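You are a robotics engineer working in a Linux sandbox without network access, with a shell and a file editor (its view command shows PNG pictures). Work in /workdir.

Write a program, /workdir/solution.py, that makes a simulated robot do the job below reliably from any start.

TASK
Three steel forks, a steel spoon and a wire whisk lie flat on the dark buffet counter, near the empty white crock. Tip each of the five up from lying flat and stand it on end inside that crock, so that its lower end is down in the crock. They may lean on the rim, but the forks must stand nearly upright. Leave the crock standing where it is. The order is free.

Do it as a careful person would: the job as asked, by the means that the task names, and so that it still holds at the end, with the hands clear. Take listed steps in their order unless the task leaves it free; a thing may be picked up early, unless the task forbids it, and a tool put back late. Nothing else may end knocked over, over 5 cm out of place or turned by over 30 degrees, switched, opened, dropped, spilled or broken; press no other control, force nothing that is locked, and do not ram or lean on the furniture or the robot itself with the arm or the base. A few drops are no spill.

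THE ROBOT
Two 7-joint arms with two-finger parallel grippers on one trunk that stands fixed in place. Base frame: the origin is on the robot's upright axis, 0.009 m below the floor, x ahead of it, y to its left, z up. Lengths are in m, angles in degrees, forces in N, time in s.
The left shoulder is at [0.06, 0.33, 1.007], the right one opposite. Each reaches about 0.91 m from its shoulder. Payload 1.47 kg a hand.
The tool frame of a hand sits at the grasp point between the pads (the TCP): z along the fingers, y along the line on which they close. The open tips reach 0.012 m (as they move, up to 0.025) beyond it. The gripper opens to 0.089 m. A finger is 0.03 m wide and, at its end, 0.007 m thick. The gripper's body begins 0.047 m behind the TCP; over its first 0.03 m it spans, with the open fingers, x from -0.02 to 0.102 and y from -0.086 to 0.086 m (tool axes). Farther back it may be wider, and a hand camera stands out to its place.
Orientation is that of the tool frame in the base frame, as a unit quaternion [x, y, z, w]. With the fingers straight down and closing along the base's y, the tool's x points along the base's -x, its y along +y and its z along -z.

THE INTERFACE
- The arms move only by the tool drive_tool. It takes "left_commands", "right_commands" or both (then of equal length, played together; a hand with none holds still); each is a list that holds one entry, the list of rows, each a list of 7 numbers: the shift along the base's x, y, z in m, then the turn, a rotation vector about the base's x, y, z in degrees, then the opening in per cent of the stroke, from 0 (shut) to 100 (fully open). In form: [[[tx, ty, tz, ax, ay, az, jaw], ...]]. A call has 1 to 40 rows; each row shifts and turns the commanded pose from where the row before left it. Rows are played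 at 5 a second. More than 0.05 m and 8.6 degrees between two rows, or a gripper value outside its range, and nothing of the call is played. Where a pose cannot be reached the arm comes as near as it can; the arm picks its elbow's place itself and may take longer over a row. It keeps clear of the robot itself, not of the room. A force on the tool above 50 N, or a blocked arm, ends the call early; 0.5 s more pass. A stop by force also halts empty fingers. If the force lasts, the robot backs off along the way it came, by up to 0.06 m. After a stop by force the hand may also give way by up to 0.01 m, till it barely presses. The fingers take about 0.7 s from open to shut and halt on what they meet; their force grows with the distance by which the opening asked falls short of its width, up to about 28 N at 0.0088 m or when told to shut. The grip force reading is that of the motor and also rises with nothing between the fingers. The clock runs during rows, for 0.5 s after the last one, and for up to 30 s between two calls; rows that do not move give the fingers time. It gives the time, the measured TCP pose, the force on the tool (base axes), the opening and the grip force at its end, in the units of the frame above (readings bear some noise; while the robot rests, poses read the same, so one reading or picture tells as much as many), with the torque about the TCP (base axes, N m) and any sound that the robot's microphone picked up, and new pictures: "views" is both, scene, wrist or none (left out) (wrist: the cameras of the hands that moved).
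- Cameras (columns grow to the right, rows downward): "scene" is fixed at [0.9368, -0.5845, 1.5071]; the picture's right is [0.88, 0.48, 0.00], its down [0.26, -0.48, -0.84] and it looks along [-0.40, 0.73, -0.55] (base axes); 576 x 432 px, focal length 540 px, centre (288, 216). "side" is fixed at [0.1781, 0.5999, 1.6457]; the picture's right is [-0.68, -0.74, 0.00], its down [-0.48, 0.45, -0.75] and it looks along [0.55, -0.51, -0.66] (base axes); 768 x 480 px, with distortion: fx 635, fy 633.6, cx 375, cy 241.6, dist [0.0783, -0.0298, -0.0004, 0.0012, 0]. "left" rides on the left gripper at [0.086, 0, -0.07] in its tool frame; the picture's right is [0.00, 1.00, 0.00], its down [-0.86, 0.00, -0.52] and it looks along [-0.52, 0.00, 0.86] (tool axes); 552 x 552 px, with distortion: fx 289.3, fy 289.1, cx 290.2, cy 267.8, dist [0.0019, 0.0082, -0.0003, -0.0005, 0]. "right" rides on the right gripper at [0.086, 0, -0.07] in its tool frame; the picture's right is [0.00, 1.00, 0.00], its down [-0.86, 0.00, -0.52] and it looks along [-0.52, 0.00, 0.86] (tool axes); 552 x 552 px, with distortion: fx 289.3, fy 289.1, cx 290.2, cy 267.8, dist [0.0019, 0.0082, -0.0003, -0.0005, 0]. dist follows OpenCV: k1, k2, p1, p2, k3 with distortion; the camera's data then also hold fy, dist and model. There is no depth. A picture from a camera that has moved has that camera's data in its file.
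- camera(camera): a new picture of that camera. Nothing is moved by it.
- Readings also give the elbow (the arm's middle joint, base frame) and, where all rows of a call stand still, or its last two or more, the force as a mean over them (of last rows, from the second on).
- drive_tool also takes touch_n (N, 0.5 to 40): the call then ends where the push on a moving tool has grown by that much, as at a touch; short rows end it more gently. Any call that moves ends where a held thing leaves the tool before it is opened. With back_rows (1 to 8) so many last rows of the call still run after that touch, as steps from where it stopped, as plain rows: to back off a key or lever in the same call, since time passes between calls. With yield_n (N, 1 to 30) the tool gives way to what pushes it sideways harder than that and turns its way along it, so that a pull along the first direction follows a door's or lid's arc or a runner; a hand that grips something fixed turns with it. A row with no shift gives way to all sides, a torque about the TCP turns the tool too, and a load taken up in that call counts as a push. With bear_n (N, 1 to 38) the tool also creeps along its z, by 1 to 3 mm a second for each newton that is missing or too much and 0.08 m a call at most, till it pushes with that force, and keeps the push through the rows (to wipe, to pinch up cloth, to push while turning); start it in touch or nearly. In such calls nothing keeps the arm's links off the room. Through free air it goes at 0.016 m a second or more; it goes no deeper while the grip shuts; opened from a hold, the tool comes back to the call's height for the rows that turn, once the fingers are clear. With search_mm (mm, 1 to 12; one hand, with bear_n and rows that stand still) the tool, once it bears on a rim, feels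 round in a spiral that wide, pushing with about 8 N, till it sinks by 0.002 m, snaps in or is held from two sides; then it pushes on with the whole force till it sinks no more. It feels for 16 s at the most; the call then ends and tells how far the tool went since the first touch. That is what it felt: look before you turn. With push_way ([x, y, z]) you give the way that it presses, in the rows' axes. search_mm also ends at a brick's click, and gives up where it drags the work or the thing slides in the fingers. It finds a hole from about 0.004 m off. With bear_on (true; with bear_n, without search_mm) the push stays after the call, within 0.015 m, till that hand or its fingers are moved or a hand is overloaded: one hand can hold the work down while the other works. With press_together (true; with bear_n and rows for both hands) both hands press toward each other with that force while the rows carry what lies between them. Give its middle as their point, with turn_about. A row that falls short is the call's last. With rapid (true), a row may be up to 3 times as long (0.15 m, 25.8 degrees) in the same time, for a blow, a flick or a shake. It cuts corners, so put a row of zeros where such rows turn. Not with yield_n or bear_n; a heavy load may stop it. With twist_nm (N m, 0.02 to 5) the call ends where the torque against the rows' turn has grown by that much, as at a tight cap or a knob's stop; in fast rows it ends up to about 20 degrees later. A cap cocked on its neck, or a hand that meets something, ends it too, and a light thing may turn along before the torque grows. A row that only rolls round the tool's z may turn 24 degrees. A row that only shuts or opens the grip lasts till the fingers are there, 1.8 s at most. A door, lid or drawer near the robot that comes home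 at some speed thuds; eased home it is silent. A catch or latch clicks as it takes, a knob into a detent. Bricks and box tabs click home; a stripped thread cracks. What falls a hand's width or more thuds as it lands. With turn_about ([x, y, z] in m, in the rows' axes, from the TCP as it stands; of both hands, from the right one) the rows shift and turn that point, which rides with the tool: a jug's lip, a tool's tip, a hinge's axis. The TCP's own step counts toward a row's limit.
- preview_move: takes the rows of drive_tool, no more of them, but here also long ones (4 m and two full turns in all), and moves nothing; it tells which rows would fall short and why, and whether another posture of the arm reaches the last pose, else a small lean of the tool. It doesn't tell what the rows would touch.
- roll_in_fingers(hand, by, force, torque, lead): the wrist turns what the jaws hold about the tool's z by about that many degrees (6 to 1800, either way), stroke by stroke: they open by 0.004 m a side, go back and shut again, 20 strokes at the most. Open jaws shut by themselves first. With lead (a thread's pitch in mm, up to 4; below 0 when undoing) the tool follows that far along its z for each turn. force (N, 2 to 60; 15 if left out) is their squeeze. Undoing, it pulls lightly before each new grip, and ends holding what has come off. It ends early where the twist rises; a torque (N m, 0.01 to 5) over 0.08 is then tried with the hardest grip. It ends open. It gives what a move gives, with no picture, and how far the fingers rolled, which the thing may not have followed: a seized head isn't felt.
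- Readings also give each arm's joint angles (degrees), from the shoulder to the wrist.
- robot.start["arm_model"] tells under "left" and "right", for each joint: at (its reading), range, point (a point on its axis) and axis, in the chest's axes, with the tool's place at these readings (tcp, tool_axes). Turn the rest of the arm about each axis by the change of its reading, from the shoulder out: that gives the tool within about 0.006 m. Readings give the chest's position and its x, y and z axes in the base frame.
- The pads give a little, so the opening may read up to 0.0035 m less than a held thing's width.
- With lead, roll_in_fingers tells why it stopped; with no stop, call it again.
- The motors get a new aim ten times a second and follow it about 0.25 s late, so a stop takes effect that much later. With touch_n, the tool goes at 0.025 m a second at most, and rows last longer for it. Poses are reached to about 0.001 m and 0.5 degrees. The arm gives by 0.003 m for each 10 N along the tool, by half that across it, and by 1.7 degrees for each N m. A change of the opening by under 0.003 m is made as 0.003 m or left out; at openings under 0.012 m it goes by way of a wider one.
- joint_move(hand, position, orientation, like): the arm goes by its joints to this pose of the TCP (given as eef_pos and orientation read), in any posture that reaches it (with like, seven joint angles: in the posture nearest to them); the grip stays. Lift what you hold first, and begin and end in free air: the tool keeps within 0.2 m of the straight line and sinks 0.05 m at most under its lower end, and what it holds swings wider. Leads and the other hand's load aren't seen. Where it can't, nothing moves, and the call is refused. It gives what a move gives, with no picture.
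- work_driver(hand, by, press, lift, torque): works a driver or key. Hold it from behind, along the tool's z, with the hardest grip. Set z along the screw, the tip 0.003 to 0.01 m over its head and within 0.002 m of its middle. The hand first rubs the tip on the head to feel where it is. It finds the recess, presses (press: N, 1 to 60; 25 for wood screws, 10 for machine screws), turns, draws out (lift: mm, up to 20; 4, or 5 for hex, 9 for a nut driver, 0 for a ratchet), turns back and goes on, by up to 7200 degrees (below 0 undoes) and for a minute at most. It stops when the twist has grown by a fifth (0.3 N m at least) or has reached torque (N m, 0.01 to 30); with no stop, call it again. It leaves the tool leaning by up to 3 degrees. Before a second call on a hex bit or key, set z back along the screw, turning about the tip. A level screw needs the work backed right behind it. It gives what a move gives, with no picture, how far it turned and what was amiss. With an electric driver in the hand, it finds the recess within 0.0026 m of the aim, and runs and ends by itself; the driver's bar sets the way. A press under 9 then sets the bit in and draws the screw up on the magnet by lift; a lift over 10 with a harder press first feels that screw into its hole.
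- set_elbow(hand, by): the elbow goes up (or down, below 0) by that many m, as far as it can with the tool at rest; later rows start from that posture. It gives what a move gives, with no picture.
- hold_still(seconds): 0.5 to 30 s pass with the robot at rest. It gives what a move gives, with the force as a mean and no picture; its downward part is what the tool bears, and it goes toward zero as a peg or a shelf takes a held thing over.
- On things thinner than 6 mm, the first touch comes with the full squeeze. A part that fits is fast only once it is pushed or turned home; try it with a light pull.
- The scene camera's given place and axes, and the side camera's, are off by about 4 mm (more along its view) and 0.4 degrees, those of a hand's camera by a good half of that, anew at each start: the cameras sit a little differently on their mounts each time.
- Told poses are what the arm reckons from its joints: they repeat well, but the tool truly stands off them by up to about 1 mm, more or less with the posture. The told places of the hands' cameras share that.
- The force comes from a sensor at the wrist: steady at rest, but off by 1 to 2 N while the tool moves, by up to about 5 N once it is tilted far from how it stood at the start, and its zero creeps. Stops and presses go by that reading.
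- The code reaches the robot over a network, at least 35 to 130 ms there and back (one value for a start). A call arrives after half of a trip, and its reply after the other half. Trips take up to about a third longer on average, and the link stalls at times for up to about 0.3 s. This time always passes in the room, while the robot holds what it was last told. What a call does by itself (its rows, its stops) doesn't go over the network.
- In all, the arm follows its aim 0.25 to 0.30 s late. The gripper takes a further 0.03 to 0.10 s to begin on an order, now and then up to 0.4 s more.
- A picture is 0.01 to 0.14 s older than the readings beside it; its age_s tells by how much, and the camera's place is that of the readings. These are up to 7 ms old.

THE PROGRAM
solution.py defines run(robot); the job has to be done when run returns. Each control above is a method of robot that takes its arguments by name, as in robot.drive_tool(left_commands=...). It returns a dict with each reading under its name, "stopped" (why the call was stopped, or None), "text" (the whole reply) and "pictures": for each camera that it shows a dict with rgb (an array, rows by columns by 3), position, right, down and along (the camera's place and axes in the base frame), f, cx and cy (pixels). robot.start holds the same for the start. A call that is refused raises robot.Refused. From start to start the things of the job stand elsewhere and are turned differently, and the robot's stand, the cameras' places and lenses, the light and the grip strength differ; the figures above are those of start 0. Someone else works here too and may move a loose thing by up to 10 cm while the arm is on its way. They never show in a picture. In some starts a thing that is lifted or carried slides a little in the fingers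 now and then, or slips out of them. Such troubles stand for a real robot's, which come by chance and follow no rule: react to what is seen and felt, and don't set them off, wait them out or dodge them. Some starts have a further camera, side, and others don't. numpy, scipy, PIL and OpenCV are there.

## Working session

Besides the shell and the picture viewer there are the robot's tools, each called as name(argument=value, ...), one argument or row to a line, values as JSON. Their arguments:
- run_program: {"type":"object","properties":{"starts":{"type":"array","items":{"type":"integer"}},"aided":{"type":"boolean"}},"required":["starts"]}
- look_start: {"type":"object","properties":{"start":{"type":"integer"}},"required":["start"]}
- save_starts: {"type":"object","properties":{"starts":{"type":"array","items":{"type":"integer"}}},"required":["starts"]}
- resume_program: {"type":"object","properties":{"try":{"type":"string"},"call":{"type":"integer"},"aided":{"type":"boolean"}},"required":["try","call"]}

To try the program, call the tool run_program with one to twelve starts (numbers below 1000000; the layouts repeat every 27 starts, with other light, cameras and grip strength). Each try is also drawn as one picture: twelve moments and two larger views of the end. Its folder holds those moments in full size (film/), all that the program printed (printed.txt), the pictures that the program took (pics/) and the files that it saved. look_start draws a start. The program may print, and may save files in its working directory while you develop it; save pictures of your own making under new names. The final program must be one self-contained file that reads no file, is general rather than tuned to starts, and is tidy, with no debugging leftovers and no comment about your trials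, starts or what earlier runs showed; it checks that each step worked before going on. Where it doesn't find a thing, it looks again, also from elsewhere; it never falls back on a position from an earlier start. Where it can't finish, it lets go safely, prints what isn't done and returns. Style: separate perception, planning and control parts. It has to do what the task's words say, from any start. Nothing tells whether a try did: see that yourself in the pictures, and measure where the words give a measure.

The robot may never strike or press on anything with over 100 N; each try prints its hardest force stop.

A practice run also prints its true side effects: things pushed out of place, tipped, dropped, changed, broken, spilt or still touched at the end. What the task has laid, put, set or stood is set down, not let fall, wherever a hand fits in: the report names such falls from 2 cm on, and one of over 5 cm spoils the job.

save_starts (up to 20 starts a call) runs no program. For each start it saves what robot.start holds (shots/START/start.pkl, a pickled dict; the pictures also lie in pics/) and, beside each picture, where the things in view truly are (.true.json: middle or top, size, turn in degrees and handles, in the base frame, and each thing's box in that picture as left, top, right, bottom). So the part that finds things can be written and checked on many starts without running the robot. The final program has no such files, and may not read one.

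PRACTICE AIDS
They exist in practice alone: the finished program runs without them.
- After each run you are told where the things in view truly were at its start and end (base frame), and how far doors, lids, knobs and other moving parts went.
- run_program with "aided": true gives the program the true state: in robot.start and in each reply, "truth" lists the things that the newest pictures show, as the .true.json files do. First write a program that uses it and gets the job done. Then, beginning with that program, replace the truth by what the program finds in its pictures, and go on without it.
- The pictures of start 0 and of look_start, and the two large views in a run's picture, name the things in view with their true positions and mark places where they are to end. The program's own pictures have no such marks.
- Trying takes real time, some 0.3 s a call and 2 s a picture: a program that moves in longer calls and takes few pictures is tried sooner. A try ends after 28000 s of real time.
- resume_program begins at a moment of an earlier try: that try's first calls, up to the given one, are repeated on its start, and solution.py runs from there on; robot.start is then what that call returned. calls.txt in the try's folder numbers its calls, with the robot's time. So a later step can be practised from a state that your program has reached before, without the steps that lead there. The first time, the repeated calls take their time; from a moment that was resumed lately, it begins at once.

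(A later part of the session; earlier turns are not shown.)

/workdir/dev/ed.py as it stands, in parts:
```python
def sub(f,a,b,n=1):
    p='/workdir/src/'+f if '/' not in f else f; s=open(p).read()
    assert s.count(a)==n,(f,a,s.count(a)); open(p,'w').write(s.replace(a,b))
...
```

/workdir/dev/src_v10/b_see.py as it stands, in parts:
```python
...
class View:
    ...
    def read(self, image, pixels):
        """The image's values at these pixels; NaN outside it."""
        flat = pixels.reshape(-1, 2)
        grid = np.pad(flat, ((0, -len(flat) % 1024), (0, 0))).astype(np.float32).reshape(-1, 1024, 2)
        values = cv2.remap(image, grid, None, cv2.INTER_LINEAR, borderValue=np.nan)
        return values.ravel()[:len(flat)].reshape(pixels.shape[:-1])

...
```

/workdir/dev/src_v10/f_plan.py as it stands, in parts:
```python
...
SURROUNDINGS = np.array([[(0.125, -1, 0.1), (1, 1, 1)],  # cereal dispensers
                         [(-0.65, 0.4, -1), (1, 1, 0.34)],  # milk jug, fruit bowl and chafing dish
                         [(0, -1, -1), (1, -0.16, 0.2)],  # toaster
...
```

```bash
cd /workdir && cat src/g_act.py
```

```text
# ======================================================================================
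# Control
# ======================================================================================

class Trouble(Exception):
    """A step did not work."""


class Arm:
    STROKE = 0.0887

    def __init__(self, robot, side):
        self.robot, self.side, self.reply, self.jaw = robot, side, robot.start, 100.0
        self.kinematics = Kinematics(robot.start, side)
        self.camera_rise = 0.0  # makes heights that are seen agree with those that are felt

    @property
    def tool(self):
        return Pose(np.array(self.reply[f"{self.side}_eef_pos"]),
                    Rot.from_quat(self.reply[f"{self.side}_orientation"]).as_matrix())

    @property
    def posture(self):
        return np.radians(self.reply[f"{self.side}_joint angles"])

    @property
    def width(self):
        return self.reply[f"{self.side}_grip_width"]

    @property
    def holding(self):
        return self.jaw == 0 and self.width > 0.002

    def play(self, rows, **options):
        """Plays the rows; gives the reason if they were stopped."""
        for first in range(0, len(rows), 40):
            chunk = np.array(rows[first:first + 40], float).tolist()
            self.reply = self.robot.drive_tool(**{f"{self.side}_commands": [chunk]}, **options)
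            if self.reply["stopped"]:
                break
        return self.reply["stopped"]

    def drive(self, poses, step=0.015, **options):
        """Goes straight from pose to pose; gives the reason if it does not get there."""
        rows = []
        for start, end in zip([self.tool] + poses, poses):
            shift, twist = end.place - start.place, start.twist_to(end)
            count = int(max(np.linalg.norm(shift) / step, np.linalg.norm(twist) / 5)) + 1
            rows += [[*shift / count, *twist / count, self.jaw]] * count
        return self.play(rows, **options) or self.shortfall(poses[-1].place)

    def shortfall(self, place):
        return "the arm fell short" if np.linalg.norm(self.tool.place - place) > 0.01 else None

    def set_opening(self, opening, settle=0, **options):
        before, self.jaw = self.jaw, min(100.0, 100 * opening / self.STROKE)
        self.play([[0] * 6 + [jaw] for jaw in [before] * settle + [self.jaw] * 3], **options)

    def glide(self, way):
        """Takes the tool along the way, easing in and out; gives False, unmoved, if the arm would fall short."""
        poses = [self.tool] + self.kinematics.tools(way[1:])
        lengths = np.cumsum([0] + [np.linalg.norm([*(b.place - a.place) / 0.035, *a.twist_to(b) / 8]) + 1e-6
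                                   for a, b in zip(poses, poses[1:])])
        speeds = np.convolve(np.ones(int(lengths[-1]) + 1), np.ones(4))
        marks = np.append(0, np.cumsum(speeds)) / speeds.sum() * lengths[-1] * (1 - 1e-9)
        places = interp1d(lengths, [pose.place for pose in poses], axis=0)(marks)
        turns = Slerp(lengths, Rot.from_matrix([pose.turn for pose in poses]))(marks)

        def rows(kept):
            twists = (turns[kept[1:]] * turns[kept[:-1]].inv()).as_rotvec(degrees=True)
            return np.column_stack([np.diff(places[kept], axis=0), twists, np.full(len(twists), self.jaw)]).tolist()

        sketch = rows(np.linspace(0, len(marks) - 1, min(len(marks), 41)).round().astype(int))
        if f"{self.side} hand would fall short" in self.robot.preview_move(**{f"{self.side}_commands": [sketch]}):
            return False
        stopped = self.play(rows(np.arange(len(marks)))) or self.shortfall(places[-1])
        if stopped:
            raise Trouble(stopped)
        return True

    def swing(self, postures):
        """Goes by the joints from posture to posture; gives False if one of them is refused."""
        for posture, tool in zip(postures, self.kinematics.tools(postures)):
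            try:
                self.reply = self.robot.joint_move(hand=self.side, position=tool.place.tolist(),
                                                   orientation=Rot.from_matrix(tool.turn).as_quat().tolist(),
                                                   like=np.degrees(posture).tolist())
            except self.robot.Refused:
                return False
            if self.reply["stopped"]:
                raise Trouble(self.reply["stopped"])
        return True

    def lookout(self, inward):
        """A pose high before the shoulder, clear of the counter, looking that far inward."""
        shoulder = self.kinematics.shoulder
        return Pose(shoulder + [0.39, 0, 0.27], tool_turn(-np.sign(shoulder[1]) * inward, 45))

    def swing_to(self, pose):
        """Goes to a pose well clear of everything, in an easy posture."""
        postures = self.kinematics.postures(pose.place, pose.turn)
        if not any(self.swing([posture]) for posture in postures):
            raise Trouble(f"the {self.side} arm does not reach its lookout")

    def view(self):
        self.play([[0] * 6 + [self.jaw]], views="wrist")
        view = View(self.reply["pictures"][self.side], self.tool, self.width)
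        view.origin[2] += self.camera_rise
        return view


class Job:
    """Stands the utensils in the crock with one arm, while the other one watches from the side."""

    def __init__(self, robot):
        self.robot = robot
        self.arms = [Arm(robot, "left"), Arm(robot, "right")]
        self.arm = self.watcher = self.scene = self.planner = None
        self.sighting = None  # where the watching hand's camera sees the crock
        self.inside = []  # the latest views into the crock
        self.touched = False  # the counter's height has been felt

    def look_around(self):
        """Finds the crock from afar; gives its place and the views of both hands."""
        views = [View(self.robot.start["pictures"]["scene"])]
        for inward in (20, -15, 50):
            for arm in self.arms:
                arm.swing_to(arm.lookout(inward))
                views.append(arm.view())
            crock = find_crock(views)
            if crock is not None:
                return crock, views[-2:]
        raise Trouble("the crock was not found")

    def take_up_stations(self):
        crock, views = self.look_around()
        self.arm, self.watcher = sorted(self.arms, key=lambda arm: np.linalg.norm(arm.kinematics.shoulder - crock))
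        ahead = heading_of(crock)
        side = np.sign(self.watcher.kinematics.shoulder[1])
        post = crock + spin(UP, ahead) @ [-0.33, side * 0.4, 0.42]
        self.watcher.swing_to(Pose(post, tool_turn(ahead - side * 55, 65)))
        idle_hand = carried(hand_balls(Arm.STROKE) + [0, 0, 0, 0.04], self.watcher.tool)
        rough_edge = find_counter(views, crock) or Pose(crock - 0.25 * level(ahead), spin(UP, ahead))
        self.scene = Scene(rough_edge, crock, [], [], idle_hand)
        self.planner = Planner(self.arm.kinematics, self.scene)
        self.sighting, _ = fit_crock([self.watcher.view()], crock, 0.01)

    def travel(self, poses, grasp=None, like=None):
        """Goes through free air to the first of these poses that it finds a way to.

        Gliding is gentler to a load; going by the joints also brings the elbow back into place.
        """
        arm, planner = self.arm, self.planner
        balls = hand_balls(arm.width) if grasp is None else grasp.balls()
        for gliding, pose in itertools.product((like is not None, like is None), planner.free_poses(poses, balls)):
            goal = planner.posture_for([pose], *((arm.posture,) if like is None else (like, SAME_POSTURE)))
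            ways = [] if goal is None else planner.routes(arm.posture, goal, balls)
            for way in itertools.islice(ways, 4 if gliding else 1):
                if arm.glide(way) if gliding else arm.swing(planner.stops(way, balls)):
                    return
        raise Trouble("no free way was found for the arm")

    def approach(self, poses, opening, like=None):
        """Takes the empty hand to one of these poses. The fingers narrow before, but widen only there."""
        if opening < self.arm.width - 0.002:
            self.arm.set_opening(opening)
        self.travel(self.planner.free_poses(poses, hand_balls(opening)), like=like)
        if opening > self.arm.width + 0.002:
            self.arm.set_opening(opening)

    def withdraw(self):
        """Takes the hand up and back from the counter, and the arm into an easy posture."""
        tool, lookout = self.arm.tool, self.arm.lookout(0)
        try:
            self.travel([lookout])
        except Trouble:
            self.arm.drive([tool.moved(0.04 * UP - 0.04 * tool.turn[:, 2]), Pose(lookout.place, tool.turn)], 0.03)
            self.arm.swing_to(lookout)

    def check_crock(self, watched):
        """Follows the crock if the watching hand sees it moved; gives whether it stands where it was."""
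        shift = crock_shift(watched, self.sighting)
        for place in [self.sighting, self.scene.crock, *(u.pose.place for u in self.scene.standing),
                      *(view.origin for view in self.inside)]:
            place += shift
        return not shift.any()

    def look_over(self, inland, shift, tilt):
        """Views of the counter from a row of places that far in from its edge, shifted to the left."""
        counter, views = self.scene.counter, []
        for left in (0.26, 0.12, -0.02, -0.16):
            self.approach([Pose(counter([inland + farther, left + shift, 0.22]), tool_turn(heading, tilt))
                           for farther in (0, 0.04, -0.04, 0.08)
                           for heading in (heading_of(counter.turn[:, 0]), self.planner.outward)], Arm.STROKE)
            views.append(self.arm.view())
        self.check_crock(self.watcher.view())
        return views

    def map_scene(self, views):
        """Finds the crock and the counter's edge closely, and looks into the empty crock."""
        self.scene.crock, _ = fit_crock(views, self.scene.crock, 0.01)
        counter = find_counter(views, self.scene.crock)
        if counter is None:
            raise Trouble("the counter's edge was not found")
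        self.scene.counter = counter
        self.look_inside()

    def survey(self, repeats):
        """Finds what lies on the counter; looks farther back and into the crock for what is unaccounted for."""
        shift = (0.0, -0.07, 0.03)[repeats % 3]
        scene, views = self.scene, self.look_over(-0.07, shift, 46)
        if not (self.touched or scene.standing):
            self.map_scene(views)
        scene.lying = find_utensils(views, scene, self.missing())
        if len(scene.lying) < len(self.missing()):
            scene.lying = find_utensils(self.look_over(0.04, shift, 52), scene, self.missing(), thorough=True)
        if len(scene.lying + scene.standing) > len(WANTED):  # one of them did not stay in the crock
            scene.standing = [utensil for utensil in scene.standing if utensil.score > 0]
        if WHISK in self.missing() and all(utensil.shape is not WHISK for utensil in scene.lying):
            self.look_inside()
            whisk = find_standing_whisk(self.inside, scene.crock)
            if whisk:
                scene.standing = [utensil for utensil in scene.standing if utensil.shape is not WHISK] + [whisk]
            elif repeats < 2:
                raise Trouble("the whisk was not found")

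    def missing(self):
        """The kinds of the utensils that have not been seen standing in the crock."""
        done = Counter(utensil.shape for utensil in self.scene.standing if utensil.score > 0) if self.scene else {}
        return list((Counter(WANTED) - Counter(done)).elements())

    def correct_heights(self, rise):
        """Moves all that has been seen up or down to where the counter was felt."""
        self.touched, self.arm.camera_rise = True, rise
        for place in [self.scene.crock, self.scene.counter.place, *(u.pose.place for u in self.scene.lying),
                      *(view.origin for view in self.inside)]:
            place[2] += rise

    def aim(self, utensil, grasp):
        """Brings the open fingers close over the utensil and corrects the grasp by a last look."""
        hover = grasp.tool.moved(HOVER * UP)
        wide = utensil.shape is WHISK and self.planner.roomy(carried(hand_balls(Arm.STROKE), hover), utensil, 0.002)
        self.approach([hover], Arm.STROKE if wide else grasp.opening, grasp.posture)  # wide fingers hide less
        if utensil.shape is not WHISK and self.arm.drive([grasp.tool.moved(0.03 * UP)], touch_n=5):
            raise Trouble("something is in the way of the fingers")
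        seen = fit_utensil(utensil, [self.arm.view()], LYING)
        if seen.score < 0.5 or np.linalg.norm(seen.pose.place - utensil.pose.place) > 0.02:
            self.scene.lying.remove(utensil)
            raise Trouble(f"the {utensil.shape.name} is no longer where it was")
        if wide:
            self.arm.set_opening(grasp.opening)
        seen.pose.place[2] = utensil.pose.place[2]
        grasp.tool = seen.pose @ utensil.pose.inverse() @ grasp.tool
        utensil.pose = seen.pose

    def pinch(self, grasp):
        """Feels for the counter on both sides of the utensil and shuts the fingers along it."""
        over = grasp.tool.moved(0.7 * (self.arm.tool.place - grasp.tool.place) * UP)
        touch = (self.arm.drive([over, grasp.tool.moved(0.009 * UP)], 0.003, touch_n=3)
                 or self.arm.drive([grasp.tool.moved(-0.02 * UP)], 0.001, touch_n=1.5))
        above = self.arm.tool.place[2] - grasp.tool.place[2]
        if not touch or above > (0.005 if self.touched else 0.01):
            raise Trouble("the fingers did not come down on the counter")
        if not self.touched:
            self.correct_heights(above)
        self.arm.set_opening(0, settle=3, bear_n=2)

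    def clasp(self, grasp):
        """Lowers the fingers round the whisk or a handle's free end, and shuts them."""
        over = grasp.tool.moved(0.9 * (self.arm.tool.place - grasp.tool.place) * UP)
        if self.arm.drive([over, grasp.tool], touch_n=3):
            if self.arm.tool.place[2] > grasp.tool.place[2] + 0.006:
                raise Trouble("the fingers came down on something")
            self.arm.drive([self.arm.tool.moved(0.003 * UP)])
        self.arm.set_opening(0)

    def pick(self, utensil, grasp):
        try:
            self.aim(utensil, grasp)
            (self.pinch if grasp.grounded else self.clasp)(grasp)
            grasp.tool = self.arm.tool
            self.arm.drive([grasp.tool.moved(0.004 * UP)], 0.002)
            if not grasp.width / 2 < self.arm.width < grasp.width + 0.02:
                self.arm.set_opening(grasp.opening)
                raise Trouble(f"the fingers missed the {utensil.shape.name}")
        except Trouble:
            self.arm.drive([self.arm.tool.moved(0.04 * UP)])
            raise
        self.scene.lying.remove(utensil)
        if not grasp.by_wires and self.arm.drive([grasp.tool.moved(0.03 * UP)], 0.008):
            raise Trouble(f"the {utensil.shape.name} did not come up with the fingers")

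    def lay(self, grasp):
        """Lays the held utensil on the counter, with the tool at the grasp's pose."""
        self.travel([grasp.tool.moved(0.03 * UP)], grasp, grasp.posture)
        self.arm.drive([grasp.tool], 0.004, touch_n=2.5)
        laid = grasp.tool @ grasp.held.pose
        place = np.append(laid.place[:2], self.scene.crock[2])
        self.scene.lying.append(Utensil(grasp.held.shape, Pose(place, spin(UP, heading_of(laid.turn[:, 0]))), 1.0))
        self.arm.set_opening(grasp.opening)
        self.arm.drive([grasp.tool.moved(HOVER * UP)])

    def shift(self, utensil, grasp, laid):
        """Moves the utensil to another place on the counter."""
        self.pick(utensil, grasp)
        laid.tool.place[2] = grasp.tool.place[2]
        self.lay(laid)

    def slide(self, grasp, laid):
        """Comes down on a utensil with shut fingers and draws it along under a light push."""
        self.approach([grasp.tool.moved(HOVER * UP)], 0, grasp.posture)
        if not self.arm.drive([grasp.tool.moved(0.028 * UP)], touch_n=4):
            self.arm.drive([grasp.tool.moved(-0.01 * UP)], 0.002, touch_n=2.5)
            end = self.arm.tool.moved(laid.tool.place - grasp.tool.place)
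            self.arm.drive([end], 0.004, bear_n=3, push_way=[0, 0, -1])
        self.arm.drive([self.arm.tool.moved(HOVER * UP)])

    def inspect(self, grasp):
        """Checks the hold and the crock's place; gives whether both are still as they were."""
        watched = self.watcher.view()
        steady = self.check_crock(watched)
        if grasp.by_wires:
            before, tool = grasp.held, self.arm.tool
            seen = fit_hanging_whisk(Utensil(WHISK, tool @ before.pose), [self.arm.view(), watched], grasp.station)
            if np.linalg.norm(seen.at(grasp.foot) - tool(before.at(grasp.foot))) > 0.008 and seen.score > 0.35:
                grasp.held, steady = Utensil(WHISK, tool.inverse() @ seen.pose, seen.score), False
        if not self.arm.holding:
            raise Trouble(f"the {grasp.held.shape.name} slipped out of the fingers")
        return steady

    def plan_insertion(self, grasp, within=np.inf):
        plan = self.planner.insertion(grasp, self.arm.posture, within)
        if plan is None:
            raise Trouble("no free place was found in the crock")
        return plan

    def lower(self, plan):
        """Sets the utensil on the crock's floor and leans it over; backs out and gives False if blocked."""
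        lowest = plan.way_in[-1]
        if not self.arm.drive(plan.way_in[1:-1], 0.005, touch_n=2):
            self.arm.drive([lowest.moved(-0.012 * UP)], 0.001, touch_n=1.5)
        higher = self.arm.tool.place[2] - lowest.place[2] + 0.0015
        if self.arm.holding and higher < 0.018:
            self.arm.drive([self.arm.tool.moved(0.0015 * UP)])
            self.arm.drive([pose.moved(higher * UP) for pose in plan.way_over], 0.002, touch_n=1.2)
            self.arm.drive([self.arm.tool.moved(-0.006 * UP)], 0.0007, touch_n=1.0)  # a foot that drops may skid
            return True
        passed = [pose for pose in plan.way_in[1:] if pose.place[2] > self.arm.tool.place[2]]
        self.arm.drive(passed[::-1] + plan.way_in[:1], 0.01)
        return False

    def insert(self, grasp, plan):
        """Lowers the upright utensil into the crock, elsewhere if it is blocked; gives how it should stand."""
        self.planner.blocked = []
        for attempt in range(6):
            self.travel(plan.way_in[:1], grasp, plan.posture)
            if self.inspect(grasp) or attempt >= 2:
                if self.lower(plan):
                    self.arm.set_opening(self.arm.width + grasp.slack)
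                    self.arm.drive(plan.way_out, 0.01)
                if not self.arm.holding:
                    return plan.standing
                self.planner.blocked.append(plan.standing)
            plan = self.plan_insertion(grasp, SAME_POSTURE)
        raise Trouble("the way into the crock is blocked")

    def stand(self, utensil, grasp):
        """Takes the utensil by its end, tips it up and stands it in the crock."""
        self.pick(utensil, grasp)
        plan = self.plan_insertion(grasp)
        self.travel(self.planner.tipping_poses(grasp, heading_of(plan.way_in[0].turn[:, 2])), grasp, plan.posture)
        tipped, posture = self.arm.tool, self.arm.posture
        try:
            self.confirm(self.insert(grasp, plan))
        finally:
            if self.arm.holding:
                self.travel([tipped], grasp, posture)

    def look_inside(self):
        views = []
        for left in (0.07, -0.07):
            self.approach(self.planner.peering_poses(left), Arm.STROKE)
            views.append(self.arm.view())
        self.inside = views

    def confirm(self, expected):
        """Looks from two sides whether the utensil stands in the crock as it was meant to."""
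        self.scene.standing.append(expected)
        earlier = self.inside
        self.look_inside()
        if expected.shape is WHISK:
            seen = find_standing_whisk(self.inside, self.scene.crock)
        else:
            seen = find_standing_flatware(expected, self.inside, earlier)
        if seen is None:
            raise Trouble(f"the {expected.shape.name} is not seen standing where it was set")
        self.scene.standing[-1] = seen

    def advance(self):
        """Does the next step; if it fails with the utensil in hand, lays that back where it was."""
        step = self.planner.next_step(self.arm.posture)
        if step is None:
            raise Trouble("nothing that is left can be taken")
        try:
            if step.action == "stand":
                self.stand(step.utensil, step.grasp)
            elif step.action == "shift":
                self.shift(step.utensil, step.grasp, step.laid)
            else:
                self.slide(step.grasp, step.laid)
        finally:
            if self.arm.holding:
                self.lay(step.grasp)
        return step

    def let_go(self):
        """Sets a held thing down on whatever is under it."""
        if self.arm.holding:
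            self.arm.drive([self.arm.tool.moved(-0.3 * UP)], 0.005, touch_n=2)
            self.arm.set_opening(self.arm.width + 0.02)

    def work(self):
        self.take_up_stations()
        failures, unsure = 0, True
        for _ in range(50):
            if not self.missing() or failures > 6:
                break
            repeats = max(0, failures - 1)
            try:
                self.let_go()
                if repeats:
                    self.withdraw()
                if failures or unsure:
                    self.survey(repeats)
                self.planner.variety = 2 * repeats
                step = self.advance()
                failures, unsure = 0, step.action == "slide" or (step.action == "shift" and step.utensil.score < 0.7)
            except (Trouble, self.robot.Refused) as trouble:
                print(f"Looking again: {trouble}")
                failures += 1
        self.let_go()
        self.withdraw()


def run(robot):
    job = Job(robot)
    try:
        job.work()
    except (Trouble, robot.Refused) as trouble:
        print(f"Stopped: {trouble}")
    for shape in job.missing():
        print(f"Not done: a {shape.name} is not known to stand in the crock")
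    if not job.missing():
        print("All five stand in the crock")
```

```bash
cd /workdir && cat dev/fk.py; cat dev/sw.py; cat dev/el.py; cat dev/b.sh; cat dev/g.sh
```

```text
# whole job with a kinematic stand-in robot; perception stubbed
exec(open('dev/st.py').read().split("if __name__=='__main__':\n    for s in map")[0])
class Fake:
    class Refused(Exception): pass
    def __init__(s,st,side,q):
        s.start,s.side,s.q,s.w=st,side,q,0.0887; s.K=Kinematics(st,side); s.K.low,s.K.high=np.radians(np.array(st['arm_model'][side]['range']).T); s.room=(9,''); s.gap=(9,''); s.ev=[]; s.tag=''; s.hold=0
    def reply(s,stopped=None):
        t=s.K.tools([s.q])[0]; return {'stopped':stopped,s.side+'_eef_pos':t.place.tolist(),s.side+'_orientation':Rot.from_matrix(t.turn).as_quat(),s.side+'_joint angles':np.degrees(s.q),s.side+'_grip_width':s.w}
    def run(s,rows):
        q=s.q[None]; t=s.K.tools(q)[0]; Q=[]; E=0
        for r in np.array(rows):
            for _ in range(2):
                t=Pose(t.place+r[:3]/2,Rot.from_rotvec(r[3:6]/2,degrees=True).as_matrix()@t.turn); q,e=s.K.descend(q,t.place,t.turn,3); Q.append(q[0]); E=max(E,e[0])
        return np.array(Q),E
    def note(s,Q):
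        f=np.vstack(s.K.forearms(Q)); s.room=min(s.room,(s.scene.room(f),s.tag)); s.gap=min(s.gap,(s.scene.gap(f),s.tag)); s.q=Q[-1]
    def drive_tool(s,**k):
        rows=k[s.side+'_commands'][0]; Q,E=s.run(rows); s.note(Q); s.w=max(rows[-1][6]*0.000887,s.hold if rows[-1][6]==0 else 0)
        if rows[-1][6]: s.hold=0
        if E>0.004: s.ev.append(f'SHORT{E*1000:.0f}:{s.tag}')
        return s.reply()
    def preview_move(s,**k): return {s.side+' hand would fall short':1} if s.run(k[s.side+'_commands'][0])[1]>0.003 else {}
    def joint_move(s,like,**k):
        if s.hold: s.ev.append('J:'+s.tag)
        s.note(np.linspace(s.q,np.radians(like),20)); return s.reply()
class J(Job):
    def __init__(s,P,st):
        side='left' if P.arm.shoulder[1]>0 else 'right'; sc=P.scene
        s.robot=R=Fake(st,side,P.arm.postures(sc.counter.place+0.22*UP,tool_turn(P.outward,45))[0]); R.scene=sc
        s.arm=Arm(R,side); s.arm.reply=R.reply(); s.arm.view=lambda:None; s.scene,s.planner,s.touched,s.inside=sc,P,True,[]
    def take_up_stations(s): pass
    def survey(s,r): s.robot.tag='peer'; s.look_inside()
    def pinch(s,g): s.arm.drive([g.tool]); s.robot.hold=g.width; s.arm.set_opening(0)
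    clasp=pinch
    def inspect(s,g): return True
    def lower(s,p): s.robot.tag+='.low'; s.arm.drive(p.way_in[1:]+p.way_over); s.robot.ev+=[f'[{p.cost:.0f}]']*int(p.cost>9); return True
    def insert(s,g,p): s.robot.tag+='.ins'; return Job.insert(s,g,p)
    def confirm(s,e): s.robot.tag='peer'; e.score=1; s.scene.standing.append(e); s.look_inside()
    def stand(s,u,g): s.robot.tag='C' if g.by_wires else u.shape.name[0].upper(); s.robot.ev.append(s.robot.tag); Job.stand(s,u,g)
    def shift(s,u,g,l): s.robot.tag=u.shape.name[0]; s.robot.ev.append(s.robot.tag); Job.shift(s,u,g,l)
    def slide(s,g,l):
        s.robot.tag='drag'; s.robot.ev.append('drag'); Job.slide(s,g,l); u=min(s.scene.lying,key=lambda u:np.linalg.norm(u.pose.place-(g.tool@g.held.pose).place)); u.pose=u.pose.moved(l.tool.place-g.tool.place)
fit_utensil=lambda u,*a:Utensil(u.shape,u.pose.moved(0*UP),1.0)
_print=print
if __name__=='__main__':
    for n in map(int,sys.argv[1:]):
        P,txt=disturbed(n); j=J(P,pickle.load(open(f'shots/{n%27}/start.pkl','rb'))); R=j.robot; print=lambda t:R.ev.append('!'+t[15:40]+'!'); t=time.time()
        for u in P.scene.lying: u.score=1
        j.work(); _print(n,R.side[0],'room %.0f %s gap %.0f %s |'%(R.room[0]*1000,R.room[1],R.gap[0]*1000,R.gap[1]),*R.ev,'MISSING'*bool(j.missing()),'%.0fs'%(time.time()-t),flush=True)
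exec(open('dev/base.py').read())
import re
def swivel(K,q):
    P=K.forward(np.array([q]))[2][0]; a=unit(P[5]-P[0]); e=P[3]-P[0]; e-=a*(e@a); up=unit(UP-a*a[2]); left=np.cross(up,a)
    return np.degrees(np.arctan2(e@left,e@up))*np.sign(K.shoulder[1])
def calls(run):
    R=pickle.load(open(run+'/log.pkl','rb')); st=R[0][2]
    K={s[0]:Kinematics(st,s) for s in('left','right')}; last={}; t0=0
    for l in open(run+'/printed.txt'):
        m=re.match(r'\s+(\d+) (drive|joint|set_e) (.) (\{.*\}) t (\S+) (\[.*?\]) .* q (\[.*?\])',l)
        if m:
            q=np.radians(eval(m[7]))
            if m[3] in last: yield int(m[1]),m[2],m[3],m[4],float(m[5])-t0,K[m[3]],last[m[3]],q
            last[m[3]]=q; t0=float(m[5])
if __name__=='__main__':
  for pre in sys.argv[1:]:
    for run in sorted(glob.glob(f'runs/{pre}*')):
      o=[]
      for n,kind,s,opt,dt,K,a,b in calls(run):
        sa,sb=swivel(K,a),swivel(K,b)
        if kind=='drive' and abs(sb-sa)>12: o.append('%d%s:%.0f>%.0f'%(n,s,sa,sb))
      print(run[5:],' '.join(o))
# el.py PREFIX... : least room of the real forearm at the end of each call
exec(open('dev/base.py').read())
import re
for pre in sys.argv[1:]:
  for run in sorted(glob.glob(f'runs/{pre}*')):
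    try: R=pickle.load(open(run+'/log.pkl','rb'))
    except Exception: continue
    st=R[0][2]; d=[x for n,c,x in R if n=='survey']
    if not d or 'arm_model' not in st: continue
    d=d[0]; S=Scene(Pose(*d['counter']),d['crock'],[],[],np.array([[9,9,9,0.]]))
    K={s[0]:Kinematics(st,s) for s in('left','right')}; out=[]; mq=0
    for l in open(run+'/printed.txt'):
        m=re.match(r'\s+(\d+) (drive|joint|set_e) (.) .* q (\[.*?\])',l)
        if m:
            q=np.radians([eval(m[4])]); f=K[m[3]].forearms(q)[0]; mq=max(mq,abs(eval(m[4])[2]))
            out.append((round(1000*S.room(f)),int(m[1]),m[2][0]+m[3],m[4],round(1000*S.gap(f))))
    out.sort(); print(run[5:],'q3max',mq,'gap',min(o[4] for o in out),'n<0:',sum(o[0]<0 for o in out),*out[0][:4])
#!/bin/bash
cd /workdir; cat src/*.py > solution.py
if [ "$1" != final ]; then echo "_run=run" >> solution.py; cat dev/z_log.py >> solution.py; fi
python3 -m py_compile solution.py && wc -l solution.py; python3 -m pyflakes solution.py 2>/dev/null
true
#!/bin/bash
# g.sh RUN -> compact summary
for d in /workdir/runs/$1*; do echo "== $(basename $d)"; grep -v '^      [0-9]' $d/printed.txt | grep -v '^$' | grep -v '^# pick' | grep -v '^# inspect True crock \[0. 0. 0\]' | python3 -c "
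import sys,re
out=''
for l in sys.stdin:
    l=l.rstrip()
    if l.startswith('# confirm'):
        m=re.match(r'# confirm (\[.*?\]) dz (\S+) (\S+), (\[.*?\]) (.*)',l); d=eval(m[1]); last=m[5].split(' | ')[-1]
        out+=' <%d,%d%s dz%s %s %s>'%(d[0],d[1],(',give%d'%d[5] if d[5] else '')+(',g55' if d[3]<70 else ''),m[2],m[3],re.sub(' +',' ',last))
    elif l.startswith(('# survey','# map_scene')):
        out+='\n'+l[2:5]+' '+re.search(r'edge \S+ \S+',l)[0]+' '+' '.join(a+b for a,b in re.findall(r'([wfs]) \[.*?\] \S+ s(\S+)',l))
    else: out+='\n'+l[:${2:-130}]
print(out.strip())
"; done
```

```bash
cd /workdir && sed -n 105,225p src/f_plan.py; cat dev/st.py; cat dev/z_log.py
```

```text
    standing: Utensil  # as it comes to rest
    posture: np.ndarray  # at the first pose
    cost: float


HOVER = 0.06
SAME_POSTURE = 2.0  # no joint differs by more between postures with the wrist wound the same way
FINGER_CORNER = np.array([-0.015, 0.0, 0.024])
BRINK = -0.045  # the station of a fork or spoon that is laid on the counter's edge
# Where on the rim each kind leans, by choice: bearings from the far side toward the left.
RESTS = {SPOON: (-45, -65, -25, 60, -110, 180), WHISK: (45, 65, 20, 0, -45),
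         FORK: (125, -125, 180, 137, -137, 170, -170, 112, -112, 155, -155, -97, 97, -85, 85)}
# How far from there its foot is set, and through what share of its lean the fingers guide it.
INSETS = {SPOON: 0.027, WHISK: 0.031, FORK: 0.023}
GUIDED = {SPOON: (0.75, 0.55), WHISK: (0.87, 0.72, 0.55), FORK: (0.75, 0.55)}


class Planner:
    """Chooses grasps, places in the crock and ways between them that one arm can do."""

    def __init__(self, kinematics, scene):
        self.arm, self.scene = kinematics, scene
        self.random, self.variety = np.random.default_rng(0), 0.0
        self.blocked = []  # how the held utensil was to stand where it did not get down

    @property
    def outward(self):
        return heading_of(self.scene.crock - self.arm.shoulder)

    def ranked(self, choices):
        """Orders pairs of cost and choice; with some variety a choice that failed is not repeated."""
        return [choice for _, choice in sorted(choices, key=lambda c: c[0] + self.variety * self.random.random())]

    def posture_for(self, poses, near, within=np.inf):
        """A posture for the first pose from which the arm can follow the others, or None."""
        first = self.arm.postures(poses[0].place, poses[0].turn)
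        roomy = np.array([self.scene.room(forearm) for forearm in self.arm.forearms(first)]) > 0
        elbow_up = np.abs(first[:, 2]) < 0.6 + 0.25 * self.variety
        first = first[roomy & elbow_up & (np.abs(first - near).max(1) < within)]
        q, cost = first, self.arm.strain(first) + 0.1 * ((first - near) ** 2).sum(1)
        for pose in poses[1:] if len(first) else []:
            after, error = self.arm.descend(q, pose.place, pose.turn, 15)
            q, cost = after, cost + np.where(error < 5e-4, self.arm.strain(after) / len(poses), np.inf)
        return first[cost.argmin()] if np.isfinite(cost).any() else None

    def tip_grasps(self, utensil, ways, tilts, stations, height=0.0):
        """The fingertips go down to that height on both sides of the utensil; first choices first."""
        skews = (0,) if utensil.shape.turned_over else (0, -15, 15, -30, 30)
        for way, tilt, skew, station in itertools.product(ways, tilts, skews, stations):
            heading = heading_of(utensil.pose.turn[:, 0]) + way
            spot = utensil.pose([station, 0, height + abs(FINGER_CORNER[0] * np.sin(np.radians(tilt)))])
            square, tool = (Pose(spot - FINGER_CORNER[2] * turn[:, 2], turn)
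                            for turn in (tool_turn(heading, tilt), tool_turn(heading + skew, tilt)))
            opening = 2 * utensil.shape.half_width(station) + 0.021 + abs(skew) / 2000
            cost = abs(wrap(heading - self.outward)) / 120 + tilts.index(tilt) / 3 + abs(skew) / 8
            yield (cost + 2 * stations.index(station),
                   Grasp(tool, Utensil(utensil.shape, square.inverse() @ utensil.pose), station, opening, not height))

    def round_grasps(self, whisk, ways, cants, stations):
        """The fingers come down round the whisk, and may lean to either side of it; first choices first."""
        axis = whisk.pose.turn[:, 0]
        for way, tilt, cant, station in itertools.product(ways, range(-20, 31, 10), cants, stations):
            heading = heading_of(axis) + way
            turn = spin(axis, cant) @ tool_turn(heading, tilt)
            tool = Pose(whisk.at(station) - 0.008 * turn[:, 2], turn)
            opening = 2 * WHISK.half_width(station + 0.015) + 0.02
            balls = carried(hand_balls(opening), tool)
            tool = tool.moved(max(0, whisk.pose.place[2] - (balls[:, 2] - balls[:, 3]).min()) * UP)
            cost = abs(wrap(heading - self.outward)) / 90 + abs(tilt) / 20 + (cant / 10) ** 2 + stations.index(station)
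            yield cost + 1.3, Grasp(tool, Utensil(WHISK, tool.inverse() @ whisk.pose), station, opening)

    def lifting_grasps(self, utensil):
        """Grasps to carry the utensil lying: on the whisk's handle, or where flatware rises from the counter."""
        if utensil.shape is WHISK:
            return self.round_grasps(utensil, (0, 180), range(-45, 46, 15), (-0.05, -0.08, -0.115))
        stations = (-0.002, 0.018)
        if utensil.shape.turned_over:
            stations = () if utensil.shape.on_edge else (HEAD,) if utensil.shape == FORK else (-0.002, -0.02)
        return self.tip_grasps(utensil, (0, 180), (0, 20, 35, 50, -20), stations)

    def pressing_grasps(self, utensil):
        """The shut fingers press on the utensil with the edge of their tips."""
        shape = utensil.shape
        stations = (-0.075, -0.045, -0.1, -0.12) if shape is WHISK else (-0.05, -0.02, HEAD)
        for station, veer, tilt in itertools.product(stations, range(-90, 91, 15), (10, 30, 45, 58)):
            spot = utensil.pose(shape.spine(station) * [1, 1, shape is WHISK])
            turn = tool_turn(self.outward + veer, tilt)
            tool = Pose(spot - turn @ FINGER_CORNER, turn)
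            if self.scene.counter.inverse()(spot)[0] > 0.015:
                yield (stations.index(station) + abs(veer) / 60 + tilt / 30,
                       Grasp(tool, Utensil(shape, tool.inverse() @ utensil.pose), station, 0.0))

    def handle_grasps(self, utensil):
        """The pads take the whole end of a handle that stands out over the counter's edge."""
        station = utensil.shape.x[0] + 0.011
        for tilt in (45, 38, 30):
            turn = tool_turn(heading_of(utensil.pose.turn[:, 0]), tilt)
            tool = Pose(utensil.at(station) - 0.0125 * UP - turn @ FINGER_CORNER, turn)
            yield -tilt / 10, Grasp(tool, Utensil(utensil.shape, tool.inverse() @ utensil.pose), station, 0.036)

    def whisk_grasps(self, whisk):
        """The fingers slant onto the top of the handle from over the wires, or take the cone of wires."""
        yield from self.tip_grasps(whisk, (180,), (38, 32), (-0.036,), 0.009)
        yield from self.round_grasps(whisk, (0,), range(-16, 17, 8), (0.04, 0.07))

    def around(self, utensil):
        """The scene with every other utensil as an obstacle, even close to the counter."""
        others = [u for u in self.scene.standing + self.scene.lying if u is not utensil]
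        return replace(self.scene, lying=[], standing=others)

    def roomy(self, balls, utensil=None, margin=0.01):
        """Whether these balls keep that margin from everything but the counter and that utensil."""
        return min(self.around(utensil).gap(balls, False), self.scene.room(balls)) > margin

    def free_poses(self, poses, balls):
        """Those of the poses at which there is room for these balls; failing that, the first."""
        return [pose for pose in poses if self.roomy(carried(balls, pose))] or poses[:1]

    def doable(self, choices, utensil, near):
        """Those of the grasps that the open hand can come down to, the best first."""
        def intrusion(grasp):
# stress test of the planner with disturbed layouts, routes included
exec(open('dev/pl.py').read().split("if __name__")[0])
def way(P,q,poses,balls,like=None):
    poses=[p for p in poses if P.roomy(carried(balls,p))] or poses[:1]
    for p in poses:
        g=P.posture_for([p],*((q,) if like is None else (like,SAME_POSTURE)))
        w=None if g is None else next(P.routes(q,g,balls),None)
        if w is not None: P.q3=max(P.q3,np.abs(w[:,2]).max()); return g
    raise KeyError
def at(P,q,p): return P.arm.descend(q[None],p.place,p.turn,20)[0][0]
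def sim2(P):
    sc=P.scene; q=P.arm.postures(sc.counter.place+0.22*UP,tool_turn(P.outward,45))[0]; out=[]; fails=0
    for step in range(20):
        if not sc.lying or fails>2: break
        t=time.time(); P.variety=2*fails; s=P.next_step(q); P.q3=0
        if not s: out.append('NONE:'+''.join(u.shape.name[0] for u in sc.lying)); fails+=1; continue
        u,g,laid=s.utensil,s.grasp,s.laid; what='aim'
        try:
            q=way(P,q,[g.tool.moved(HOVER*UP)],hand_balls(g.opening),g.posture); sc.lying.remove(u)
            q1=at(P,q,g.tool.moved((0.004 if g.by_wires else 0.03)*UP))
            if s.action=='slide':
                u.pose=u.pose.moved(laid.tool.place-g.tool.place); sc.lying.append(u); out.append('drag'); q=laid.posture
            elif laid:
                what='lay'; q=way(P,q1,[laid.tool.moved(0.03*UP)],laid.balls(),laid.posture); q=at(P,q,laid.tool.moved(HOVER*UP))
                u.pose=laid.tool@laid.held.pose; sc.lying.append(u); out.append(u.shape.name[0])
            else:
                I=P.insertion(g,q1); what='tip'
                q1=way(P,q1,P.tipping_poses(g,heading_of(I.way_in[0].turn[:,2])),g.balls(),I.posture); what='over'
                q1=way(P,q1,I.way_in[:1],g.balls(),I.posture); sc.standing.append(I.standing); q=at(P,q1,I.way_out[-1]); what='peer'
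                for l in(0.07,-0.07): q=way(P,q,P.peering_poses(l),hand_balls(0.088))
                out.append(f'C{np.degrees(np.arcsin(g.tool.turn[2,1])):.0f}' if g.by_wires else u.shape.name[0].upper())
                if I.cost>9: out[-1]+=f'[{I.cost:.0f}]'
            fails=0
        except KeyError:
            out.append('NOWAY:'+u.shape.name[0]+what); fails+=1
            if u not in sc.lying and what!='peer': sc.lying.append(u)
        if P.q3>0.8: out[-1]+=f'<q3 {np.degrees(P.q3):.0f}>'
        if time.time()-t>12: out[-1]+=f'({time.time()-t:.0f}s)'
    return out
def disturbed(s):
    P=load(s%27); R=np.random.default_rng(s); sc=P.scene; txt=''
    if s>=27:
      for u in [sc.lying[1],sc.lying[R.choice([0,2,3,4])]]:
        old=u.pose
        for _ in range(100):
            u.pose=Pose(old.place+R.uniform(0.04,0.1)*level(R.uniform(0,360)),spin(UP,R.uniform(-180,180) if s%2 else R.uniform(-15,15))@old.turn)
            b=utensil_balls(u)
            if sc.counter.inverse()(u.pose.place)[0]>0.035 and P.around(u).gap(b,False)>0.012 and sc.room(b)>0 and ((b[:,:3]-sc.crock)@sc.counter.turn)[:,0].max()<0.07: break
        else: u.pose=old
        txt+=f"{u.shape.name[0]}{np.round(100*sc.counter.inverse()(u.pose.place)[:2]).astype(int)}{wrap(heading_of(u.pose.turn[:,0])-P.outward):.0f} "
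    return P,txt
if __name__=='__main__':
    for s in map(int,sys.argv[1:]):
        P,txt=disturbed(s); print(s,txt,*sim2(P),flush=True)

# ---- dev logging ----
import pickle, traceback, time
_REC=[]; _T={}
def _truth():
    T=_T.get('t',[]); return '; '.join(f"{t['name'][:2]} {t['centre']} y{t['yaw']:.0f} t{t['tilt']} {t['foot_top_z']}" for t in T if t['name'] in('fork','spoon','whisk') and (t['tilt']>2 or t['foot_top_z'][1]>0.93))
class _Spy:
    def __init__(s,r): s.r=r; s.start=r.start; s.Refused=r.Refused
    def __getattr__(s,n):
        def f(**k):
            try: r=getattr(s.r,n)(**k)
            except s.Refused as e: print('# REFUSED',n,e); raise
            _T['n']=_T.get('n',0)+1
            if 'truth' in r: _T['t']=r['truth']
            side=k.get('hand') or k.get('camera') or ('left' if 'left_commands' in k else 'right')
            if side+'_joint angles' in r and n!='preview_move':
                if n=='drive_tool': _T.setdefault('rows',[]).append((_T['n'],side,k,_T.get('q'+side),{a:r[side+a] for a in('_joint angles','_eef_pos','_orientation','_elbow')},r['stopped'],r['time']-_T.get('time',0))); pickle.dump(_T['rows'],open('rows.pkl','wb'))
                _T['q'+side]={a:r[side+a] for a in('_joint angles','_eef_pos','_orientation','_elbow')}
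            if n=='preview_move': _T.setdefault('pv',r); pickle.dump({a:b for a,b in _T['pv'].items() if a!='pictures'},open('pv.pkl','wb'))
            _T['time']=r.get('time',_T.get('time',0))
            if r.get('pictures'): r['side']=side; _REC.append(('pic',_T['n'],r))
            if side+'_eef_pos' in r: print('     ',_T['n'],n[:5],side[0],{a:b for a,b in k.items() if a in('touch_n','bear_n','views')},'t',r['time'],r[side+'_eef_pos'],'F',r[side+'_force'],'w',r[side+'_grip_width'],'q',np.round(r[side+'_joint angles']).astype(int).tolist(),np.round(np.array(k['like'])-r[side+'_joint angles']).astype(int).tolist() if 'like' in k and np.abs(np.array(k['like'])-r[side+'_joint angles']).max()>3 else '',(r['stopped'] or '')[:90])
            if n=='preview_move' and 'every row' not in r['text']: print('# PREVIEW',r['text'][:300].replace('\n',' '))
            if 'leant' in r['text']: print('# LEANT',[l for l in r['text'].split('\n') if 'leant' in l])
            now={f"{t['name'][:2]} {t['centre']} y{t['yaw']:.0f} t{t['tilt']}" for t in _T.get('t',[]) if t['name'] in('fork','spoon','whisk','cutlery crock')}
            if now-_T.get('old',set()): print('      0      >','; '.join(now-_T.get('old',set())))
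            _T['old']=now|{o for o in _T.get('old',set()) if o.endswith('t0')}
            return r
        return f
def _wrap(cls,name,after=None):
    old=getattr(cls,name)
    def new(self,*a,**k):
        try:
            r=old(self,*a,**k)
        finally:
            if cls is Job: _REC.append((name,_T.get('n'),_state(self,a)))
        if after: print('#',name,after(self,r,*a).replace('array','').replace('np.float64','').replace('np.float32','').replace('(','').replace(')','').replace('.,','').replace('.]',']'))
        return r
    setattr(cls,name,new)
def _u(u): return (u.shape.name,u.pose.place.copy(),u.pose.turn.copy(),u.score)
def _state(j,a):
    s=j.scene; g=[x for x in a if isinstance(x,Grasp)]
    return dict(crock=s.crock.copy(),counter=(s.counter.place.copy(),s.counter.turn),lying=[_u(u) for u in s.lying],standing=[_u(u) for u in s.standing],held=[(_u(Utensil(x.held.shape,j.arm.tool@x.held.pose,x.held.score)),x.station) for x in g],truth=_T.get('t'),outward=j.planner.outward,q=j.arm.posture)
def _err(u):
    c=u.pose([0,0,0.027 if u.shape is WHISK else 0.007]); T=[t for t in _T.get('t',[]) if t['name']==u.shape.name]
    if not T: return ''
    t=min(T,key=lambda t:np.linalg.norm(t['centre']-c)); return f"{np.round(1e3*(c-t['centre'])).astype(int)} t{t['tilt']}"
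def _d(u): return f"{u.shape.name[0]} {np.round(u.pose.place,3).tolist()} {heading_of(u.pose.turn[:,0]):.0f} s{u.score:.2f}{'E' if u.shape.on_edge else 'O' if u.shape.turned_over else ''}"
for _n in('survey',): _wrap(Job,_n,lambda j,r,*a:f"crock {np.round(j.scene.crock,4)} edge {np.round(j.scene.counter.inverse()(j.scene.crock)[0],3)} {heading_of(j.scene.counter.turn[:,0]):.0f} "+' | '.join(map(_d,j.scene.lying)))
_wrap(Job,'slide',lambda j,r,g,l:f'{g.held.shape.name} st {g.station} by {np.round(l.tool.place-g.tool.place,3)}'); _wrap(Job,'aim'); _wrap(Job,'advance')
def _pk(j,r,u,g): _T['held']=g.held.pose; return f"{_d(u)} aim - st {g.station:.3f} w {j.arm.width} {_err(Utensil(u.shape,j.arm.tool@g.held.pose))}"
_wrap(Job,'pick',_pk)
def _in(j,r,g):
    d=_T['held'].inverse()@g.held.pose; c=g.held.shape.spine(g.station)
    return f"{r} crock {_T['cs']} score {g.held.score:.2f} shift {np.round((d(c)-c)*1000)} turn {np.round(Rot.from_matrix(d.turn).as_rotvec(degrees=True))} err {_err(Utensil(g.held.shape,j.arm.tool@g.held.pose))}"
_wrap(Job,'inspect',_in)
_wrap(Job,'confirm',lambda j,r,*a:f"{_stance(j,a[0])} dz {_T.get('dz',0):.0f} {(round(j.scene.standing[-1].score,2),np.round(1e3*(j.scene.standing[-1].at(0.0)-a[0].at(0.0))))} "+' | '.join(u.shape.name[0]+_err(u) for u in j.scene.standing))
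_cs=crock_shift
def crock_shift(*a):
    s=_cs(*a); _T['cs']=np.round(s*1e3,1); return s
_lo=Job.lower
def _lower(j,plan):
    r=_lo(j,plan); _T['dz']=1e3*(j.arm.tool.place[2]-plan.way_over[-1].place[2]); _T['hd']=heading_of(plan.way_in[1].turn[:,2])-j.planner.outward; _T['cost']=plan.cost
    if not r: print('# BLOCKED',round(_T['dz']))
    return r
Job.lower=_lower
def _stance(j,u):
    lo,hi=u.at(u.shape.foot),u.at(-u.shape.foot)
    return np.round([wrap(heading_of(hi-j.scene.crock)-j.planner.outward),_T['hd'],np.degrees(np.arccos(unit(hi-lo)[2])),75,0,_T['cost']*(_T['cost']>12)]).astype(int).tolist()
def run(robot):
    spy=_Spy(robot); _REC.append(('start',0,robot.start))
    try: _run(spy)
    except Exception: print('# CRASH',traceback.format_exc())
    pickle.dump(_REC,open('log.pkl','wb'))
    print('\n'*3000)
```

```bash
cd /workdir && export OMP_NUM_THREADS=1 OPENBLAS_NUM_THREADS=1 && cat dev/ed.py dev/base.py dev/pl.py | head -70 && python3 - <<'E'
exec(open('/workdir/dev/ed.py').read())
sub('f_plan.py',"[(-0.65, 0.4, -1), (1, 1, 0.34)]","[(-1, 0.385, -1), (1, 1, 0.34)]")
E
dev/b.sh; (python3 dev/fk.py 0 1 2 3 4 5 6 7 8 9 10 11 12 13 > /tmp/a.txt & python3 dev/fk.py 14 15 16 17 18 19 20 21 22 23 24 25 26 > /tmp/b.txt; wait); cat /tmp/a.txt /tmp/b.txt
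```

```text
def sub(f,a,b,n=1):
    p='/workdir/src/'+f if '/' not in f else f; s=open(p).read()
    assert s.count(a)==n,(f,a,s.count(a)); open(p,'w').write(s.replace(a,b))
def between(f,a,b,new):
    p='/workdir/src/'+f if '/' not in f else f; s=open(p).read(); i=s.index(a); j=s.index(b,i) if b else len(s)
    open(p,'w').write(s[:i]+new+s[j:])
import pickle,json,glob,time,sys,os
sys.path.insert(0,'/workdir/dev')
from mont import mont
exec(''.join(open(f).read() for f in sorted(glob.glob('/workdir/src/*.py'))))
SH={'fork':FORK,'spoon':SPOON,'whisk':WHISK}
def toolpose(d,n): return Pose(np.array(d[n+'_eef_pos']),Rot.from_quat(d[n+'_orientation']).as_matrix())
def vw(d,n=None):
    n=n or d['side']
    v=View(d['pictures'][n],toolpose(d,n),d[n+'_grip_width']) if n in('left','right') else View(d['pictures'][n])
    v.rgb=d['pictures'][n]['rgb']; return v
def truths(T):
    c=[t for t in T if t['name']=='cutlery crock']; C=np.array([*c[0]['centre'][:2],c[0]['foot_top_z'][0]]) if c else None
    U=[]
    for t in T:
        if t['name'] in SH:
            p=np.array([*t['centre'][:2],t['foot_top_z'][0] if C is None else C[2]])
            if t['name']=='whisk': p[:2]=(np.array(t['handles'][0])+0.079*level(t['yaw']))[:2]
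            U.append(Utensil(SH[t['name']],Pose(p,spin(UP,t['yaw']))))
    return C,U
def err(u,U):
    c=[t for t in U if t.shape is u.shape]
    if not c: return 'none'
    t=min(c,key=lambda t:np.linalg.norm(t.pose.place-u.pose.place)); d=t.pose.inverse()@u.pose
    return f"{u.shape.name[0]} {u.score:.2f} {np.round(d.place*1000).astype(int)} {heading_of(d.turn[:,0]):.0f}"
def draw(v,us=(),crock=None,scale=1):
    im=v.rgb.copy(); im[v.clear==0]=im[v.clear==0]//2+np.array([0,0,70],np.uint8); im=cv2.resize(im,None,fx=scale,fy=scale,interpolation=cv2.INTER_CUBIC)
    def dots(P,col):
        for p in (v.project(P)+0.5)*scale-0.5: cv2.circle(im,tuple(np.round(p*4).astype(int).tolist()),5,col,-1,shift=2)
    for u in us:
        if u.shape is WHISK:
            x=WHISK.stations(50); s=unit(np.cross(u.pose.turn[:,0],u.pose.place-v.origin))
            for k in(-1,1): dots(u.at(x)+k*np.outer(WHISK.half_width(x),s),(0,255,0))
        else: dots(u.pose(outline(u.shape,40)[0]),(255,0,0) if u.shape is FORK else (255,0,255))
    if crock is not None:
        for z in(0,CROCK_HEIGHT): dots(crock+z*UP+CROCK_RADIUS*level(np.arange(0,360,10.)),(0,200,255))
    return im
exec(open('dev/base.py').read())
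def load(s):
    d=pickle.load(open(f'shots/{s}/start.pkl','rb')); T={}
    for f in glob.glob(f'shots/{s}/pics/*.true.json'):
        for t in json.load(open(f))['things']: T[(t['name'],tuple(t.get('centre',())))]=t
    T=list(T.values()); C,U=truths(T)
    h=[-3,-3,-3,-2,-39,-5,-4,7,-47,6,-4,5,-3,-3,-51,6,6,6,4,6,6,-4,-5,-1,-4,6,0][s%27]
    k=min((Kinematics(d,n) for n in('left','right')),key=lambda k:np.linalg.norm(k.shoulder-C))
    U.sort(key=lambda u:[SPOON,WHISK,FORK].index(u.shape))
    return Planner(k,Scene(Pose(C-0.25*level(h),spin(UP,h)),C,U,[],np.array([[9,9,9,0.1]])))
def gd(P,g):
    x=g.tool.turn[:,0]
    return f'hd {wrap(heading_of(x)-P.outward):.0f} tl {np.degrees(np.arcsin(x[2])):.0f} j7 {np.degrees(g.posture[6]):.0f}'
def sim(P,verbose=True):
    sc=P.scene; near=P.arm.postures(sc.counter.place+0.22*UP,tool_turn(P.outward,45))[0]; out=[]
    for step in range(20):
        if not sc.lying: break
        t=time.time(); act=None
        first=[u for u in sc.lying if u.shape is sc.lying[0].shape]
        for kind,us in (('s',first),('t',sc.lying),('s',sc.lying[len(first):])):
            for u in us:
                if kind=='s': act=P.end_grasp(u,near)
                elif u in first or (u.shape is not WHISK and not P.overhangs(u)): act=P.transfer(u,near)
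                if act: break
            if act: break
        if not act: out.append('NONE '+' '.join(u.shape.name for u in sc.lying)); break
        if kind=='t':
            old=u.pose; u.pose=act[1].tool@act[1].held.pose
1619 solution.py
0 l room -11 C gap 66 C.ins.low | s S C J:C.ins J:C.ins f F f F f F  20s
1 l room 29 F.ins.low gap 99 W | s S W f F f F f F  7s
2 l room 22 C gap 70 C.ins.low | s S C f F f F f F  6s
3 l room 26 C gap 71 C.ins.low | s S C f F f F f F  6s
4 r room 40 s gap 94 C | f s S w C F f F f F  17s
5 l room 34 F.ins.low gap 81 F | s S W f F f F f F  6s
6 l room 70 peer gap 74 F | s S W f F f F f F  6s
7 l room 105 C gap 71 C.ins.low | s S C f F f F f F  6s
8 r room 75 s gap 60 f | s S C f F f F f F  8s
9 l room 82 C gap 68 C.ins.low | s S C f F f F f F  6s
10 l room 49 peer gap 85 W | s S W f F f F SHORT12:F.ins.low f F  7s
11 l room 55 C gap 72 C.ins.low | s S C f F f F f F  7s
12 l room 26 C gap 67 C.ins.low | s S C f F f F f F  7s
13 l room 33 C gap 70 C.ins.low | s S C f F f F J:F.ins J:F.ins J:F.ins f F  7s
14 r room 81 S.ins.low gap 93 C | s S w C f F f F f F  31s
15 l room 26 C gap 70 C.ins.low | s S C f F f F f F  6s
16 l room 43 C gap 71 C.ins.low | s S C f F f F f F  6s
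17 l room 105 F.ins.low gap 75 F | s S W f F f F f F  6s
18 l room 51 C gap 74 C.ins.low | s S C f F f F f F  6s
19 l room 55 C gap 67 C.ins.low | s S C f F f F f F  6s
20 l room 96 s gap 73 F | s S W f F f F f F  6s
21 l room 60 W gap 77 F | s S W f F f F J:F.ins J:F.ins J:F.ins f F  6s
22 l room 12 C gap 70 C.ins.low | s S C f F f F f F  7s
23 l room 61 peer gap 68 C.ins.low | s S C f F f F SHORT10:F.ins.low f F J:F.ins J:F.ins J:F.ins J:F.ins J:F.ins J:F.ins  7s
24 l room 39 C gap 71 C.ins.low | s S C f F f F f F  6s
25 l room 79 F.ins.low gap 75 F | s S W f F f F f F  6s
26 l room 22 C gap 67 C.ins.low | s S C f F f F J:F.ins J:F.ins J:F.ins f F  7s
```

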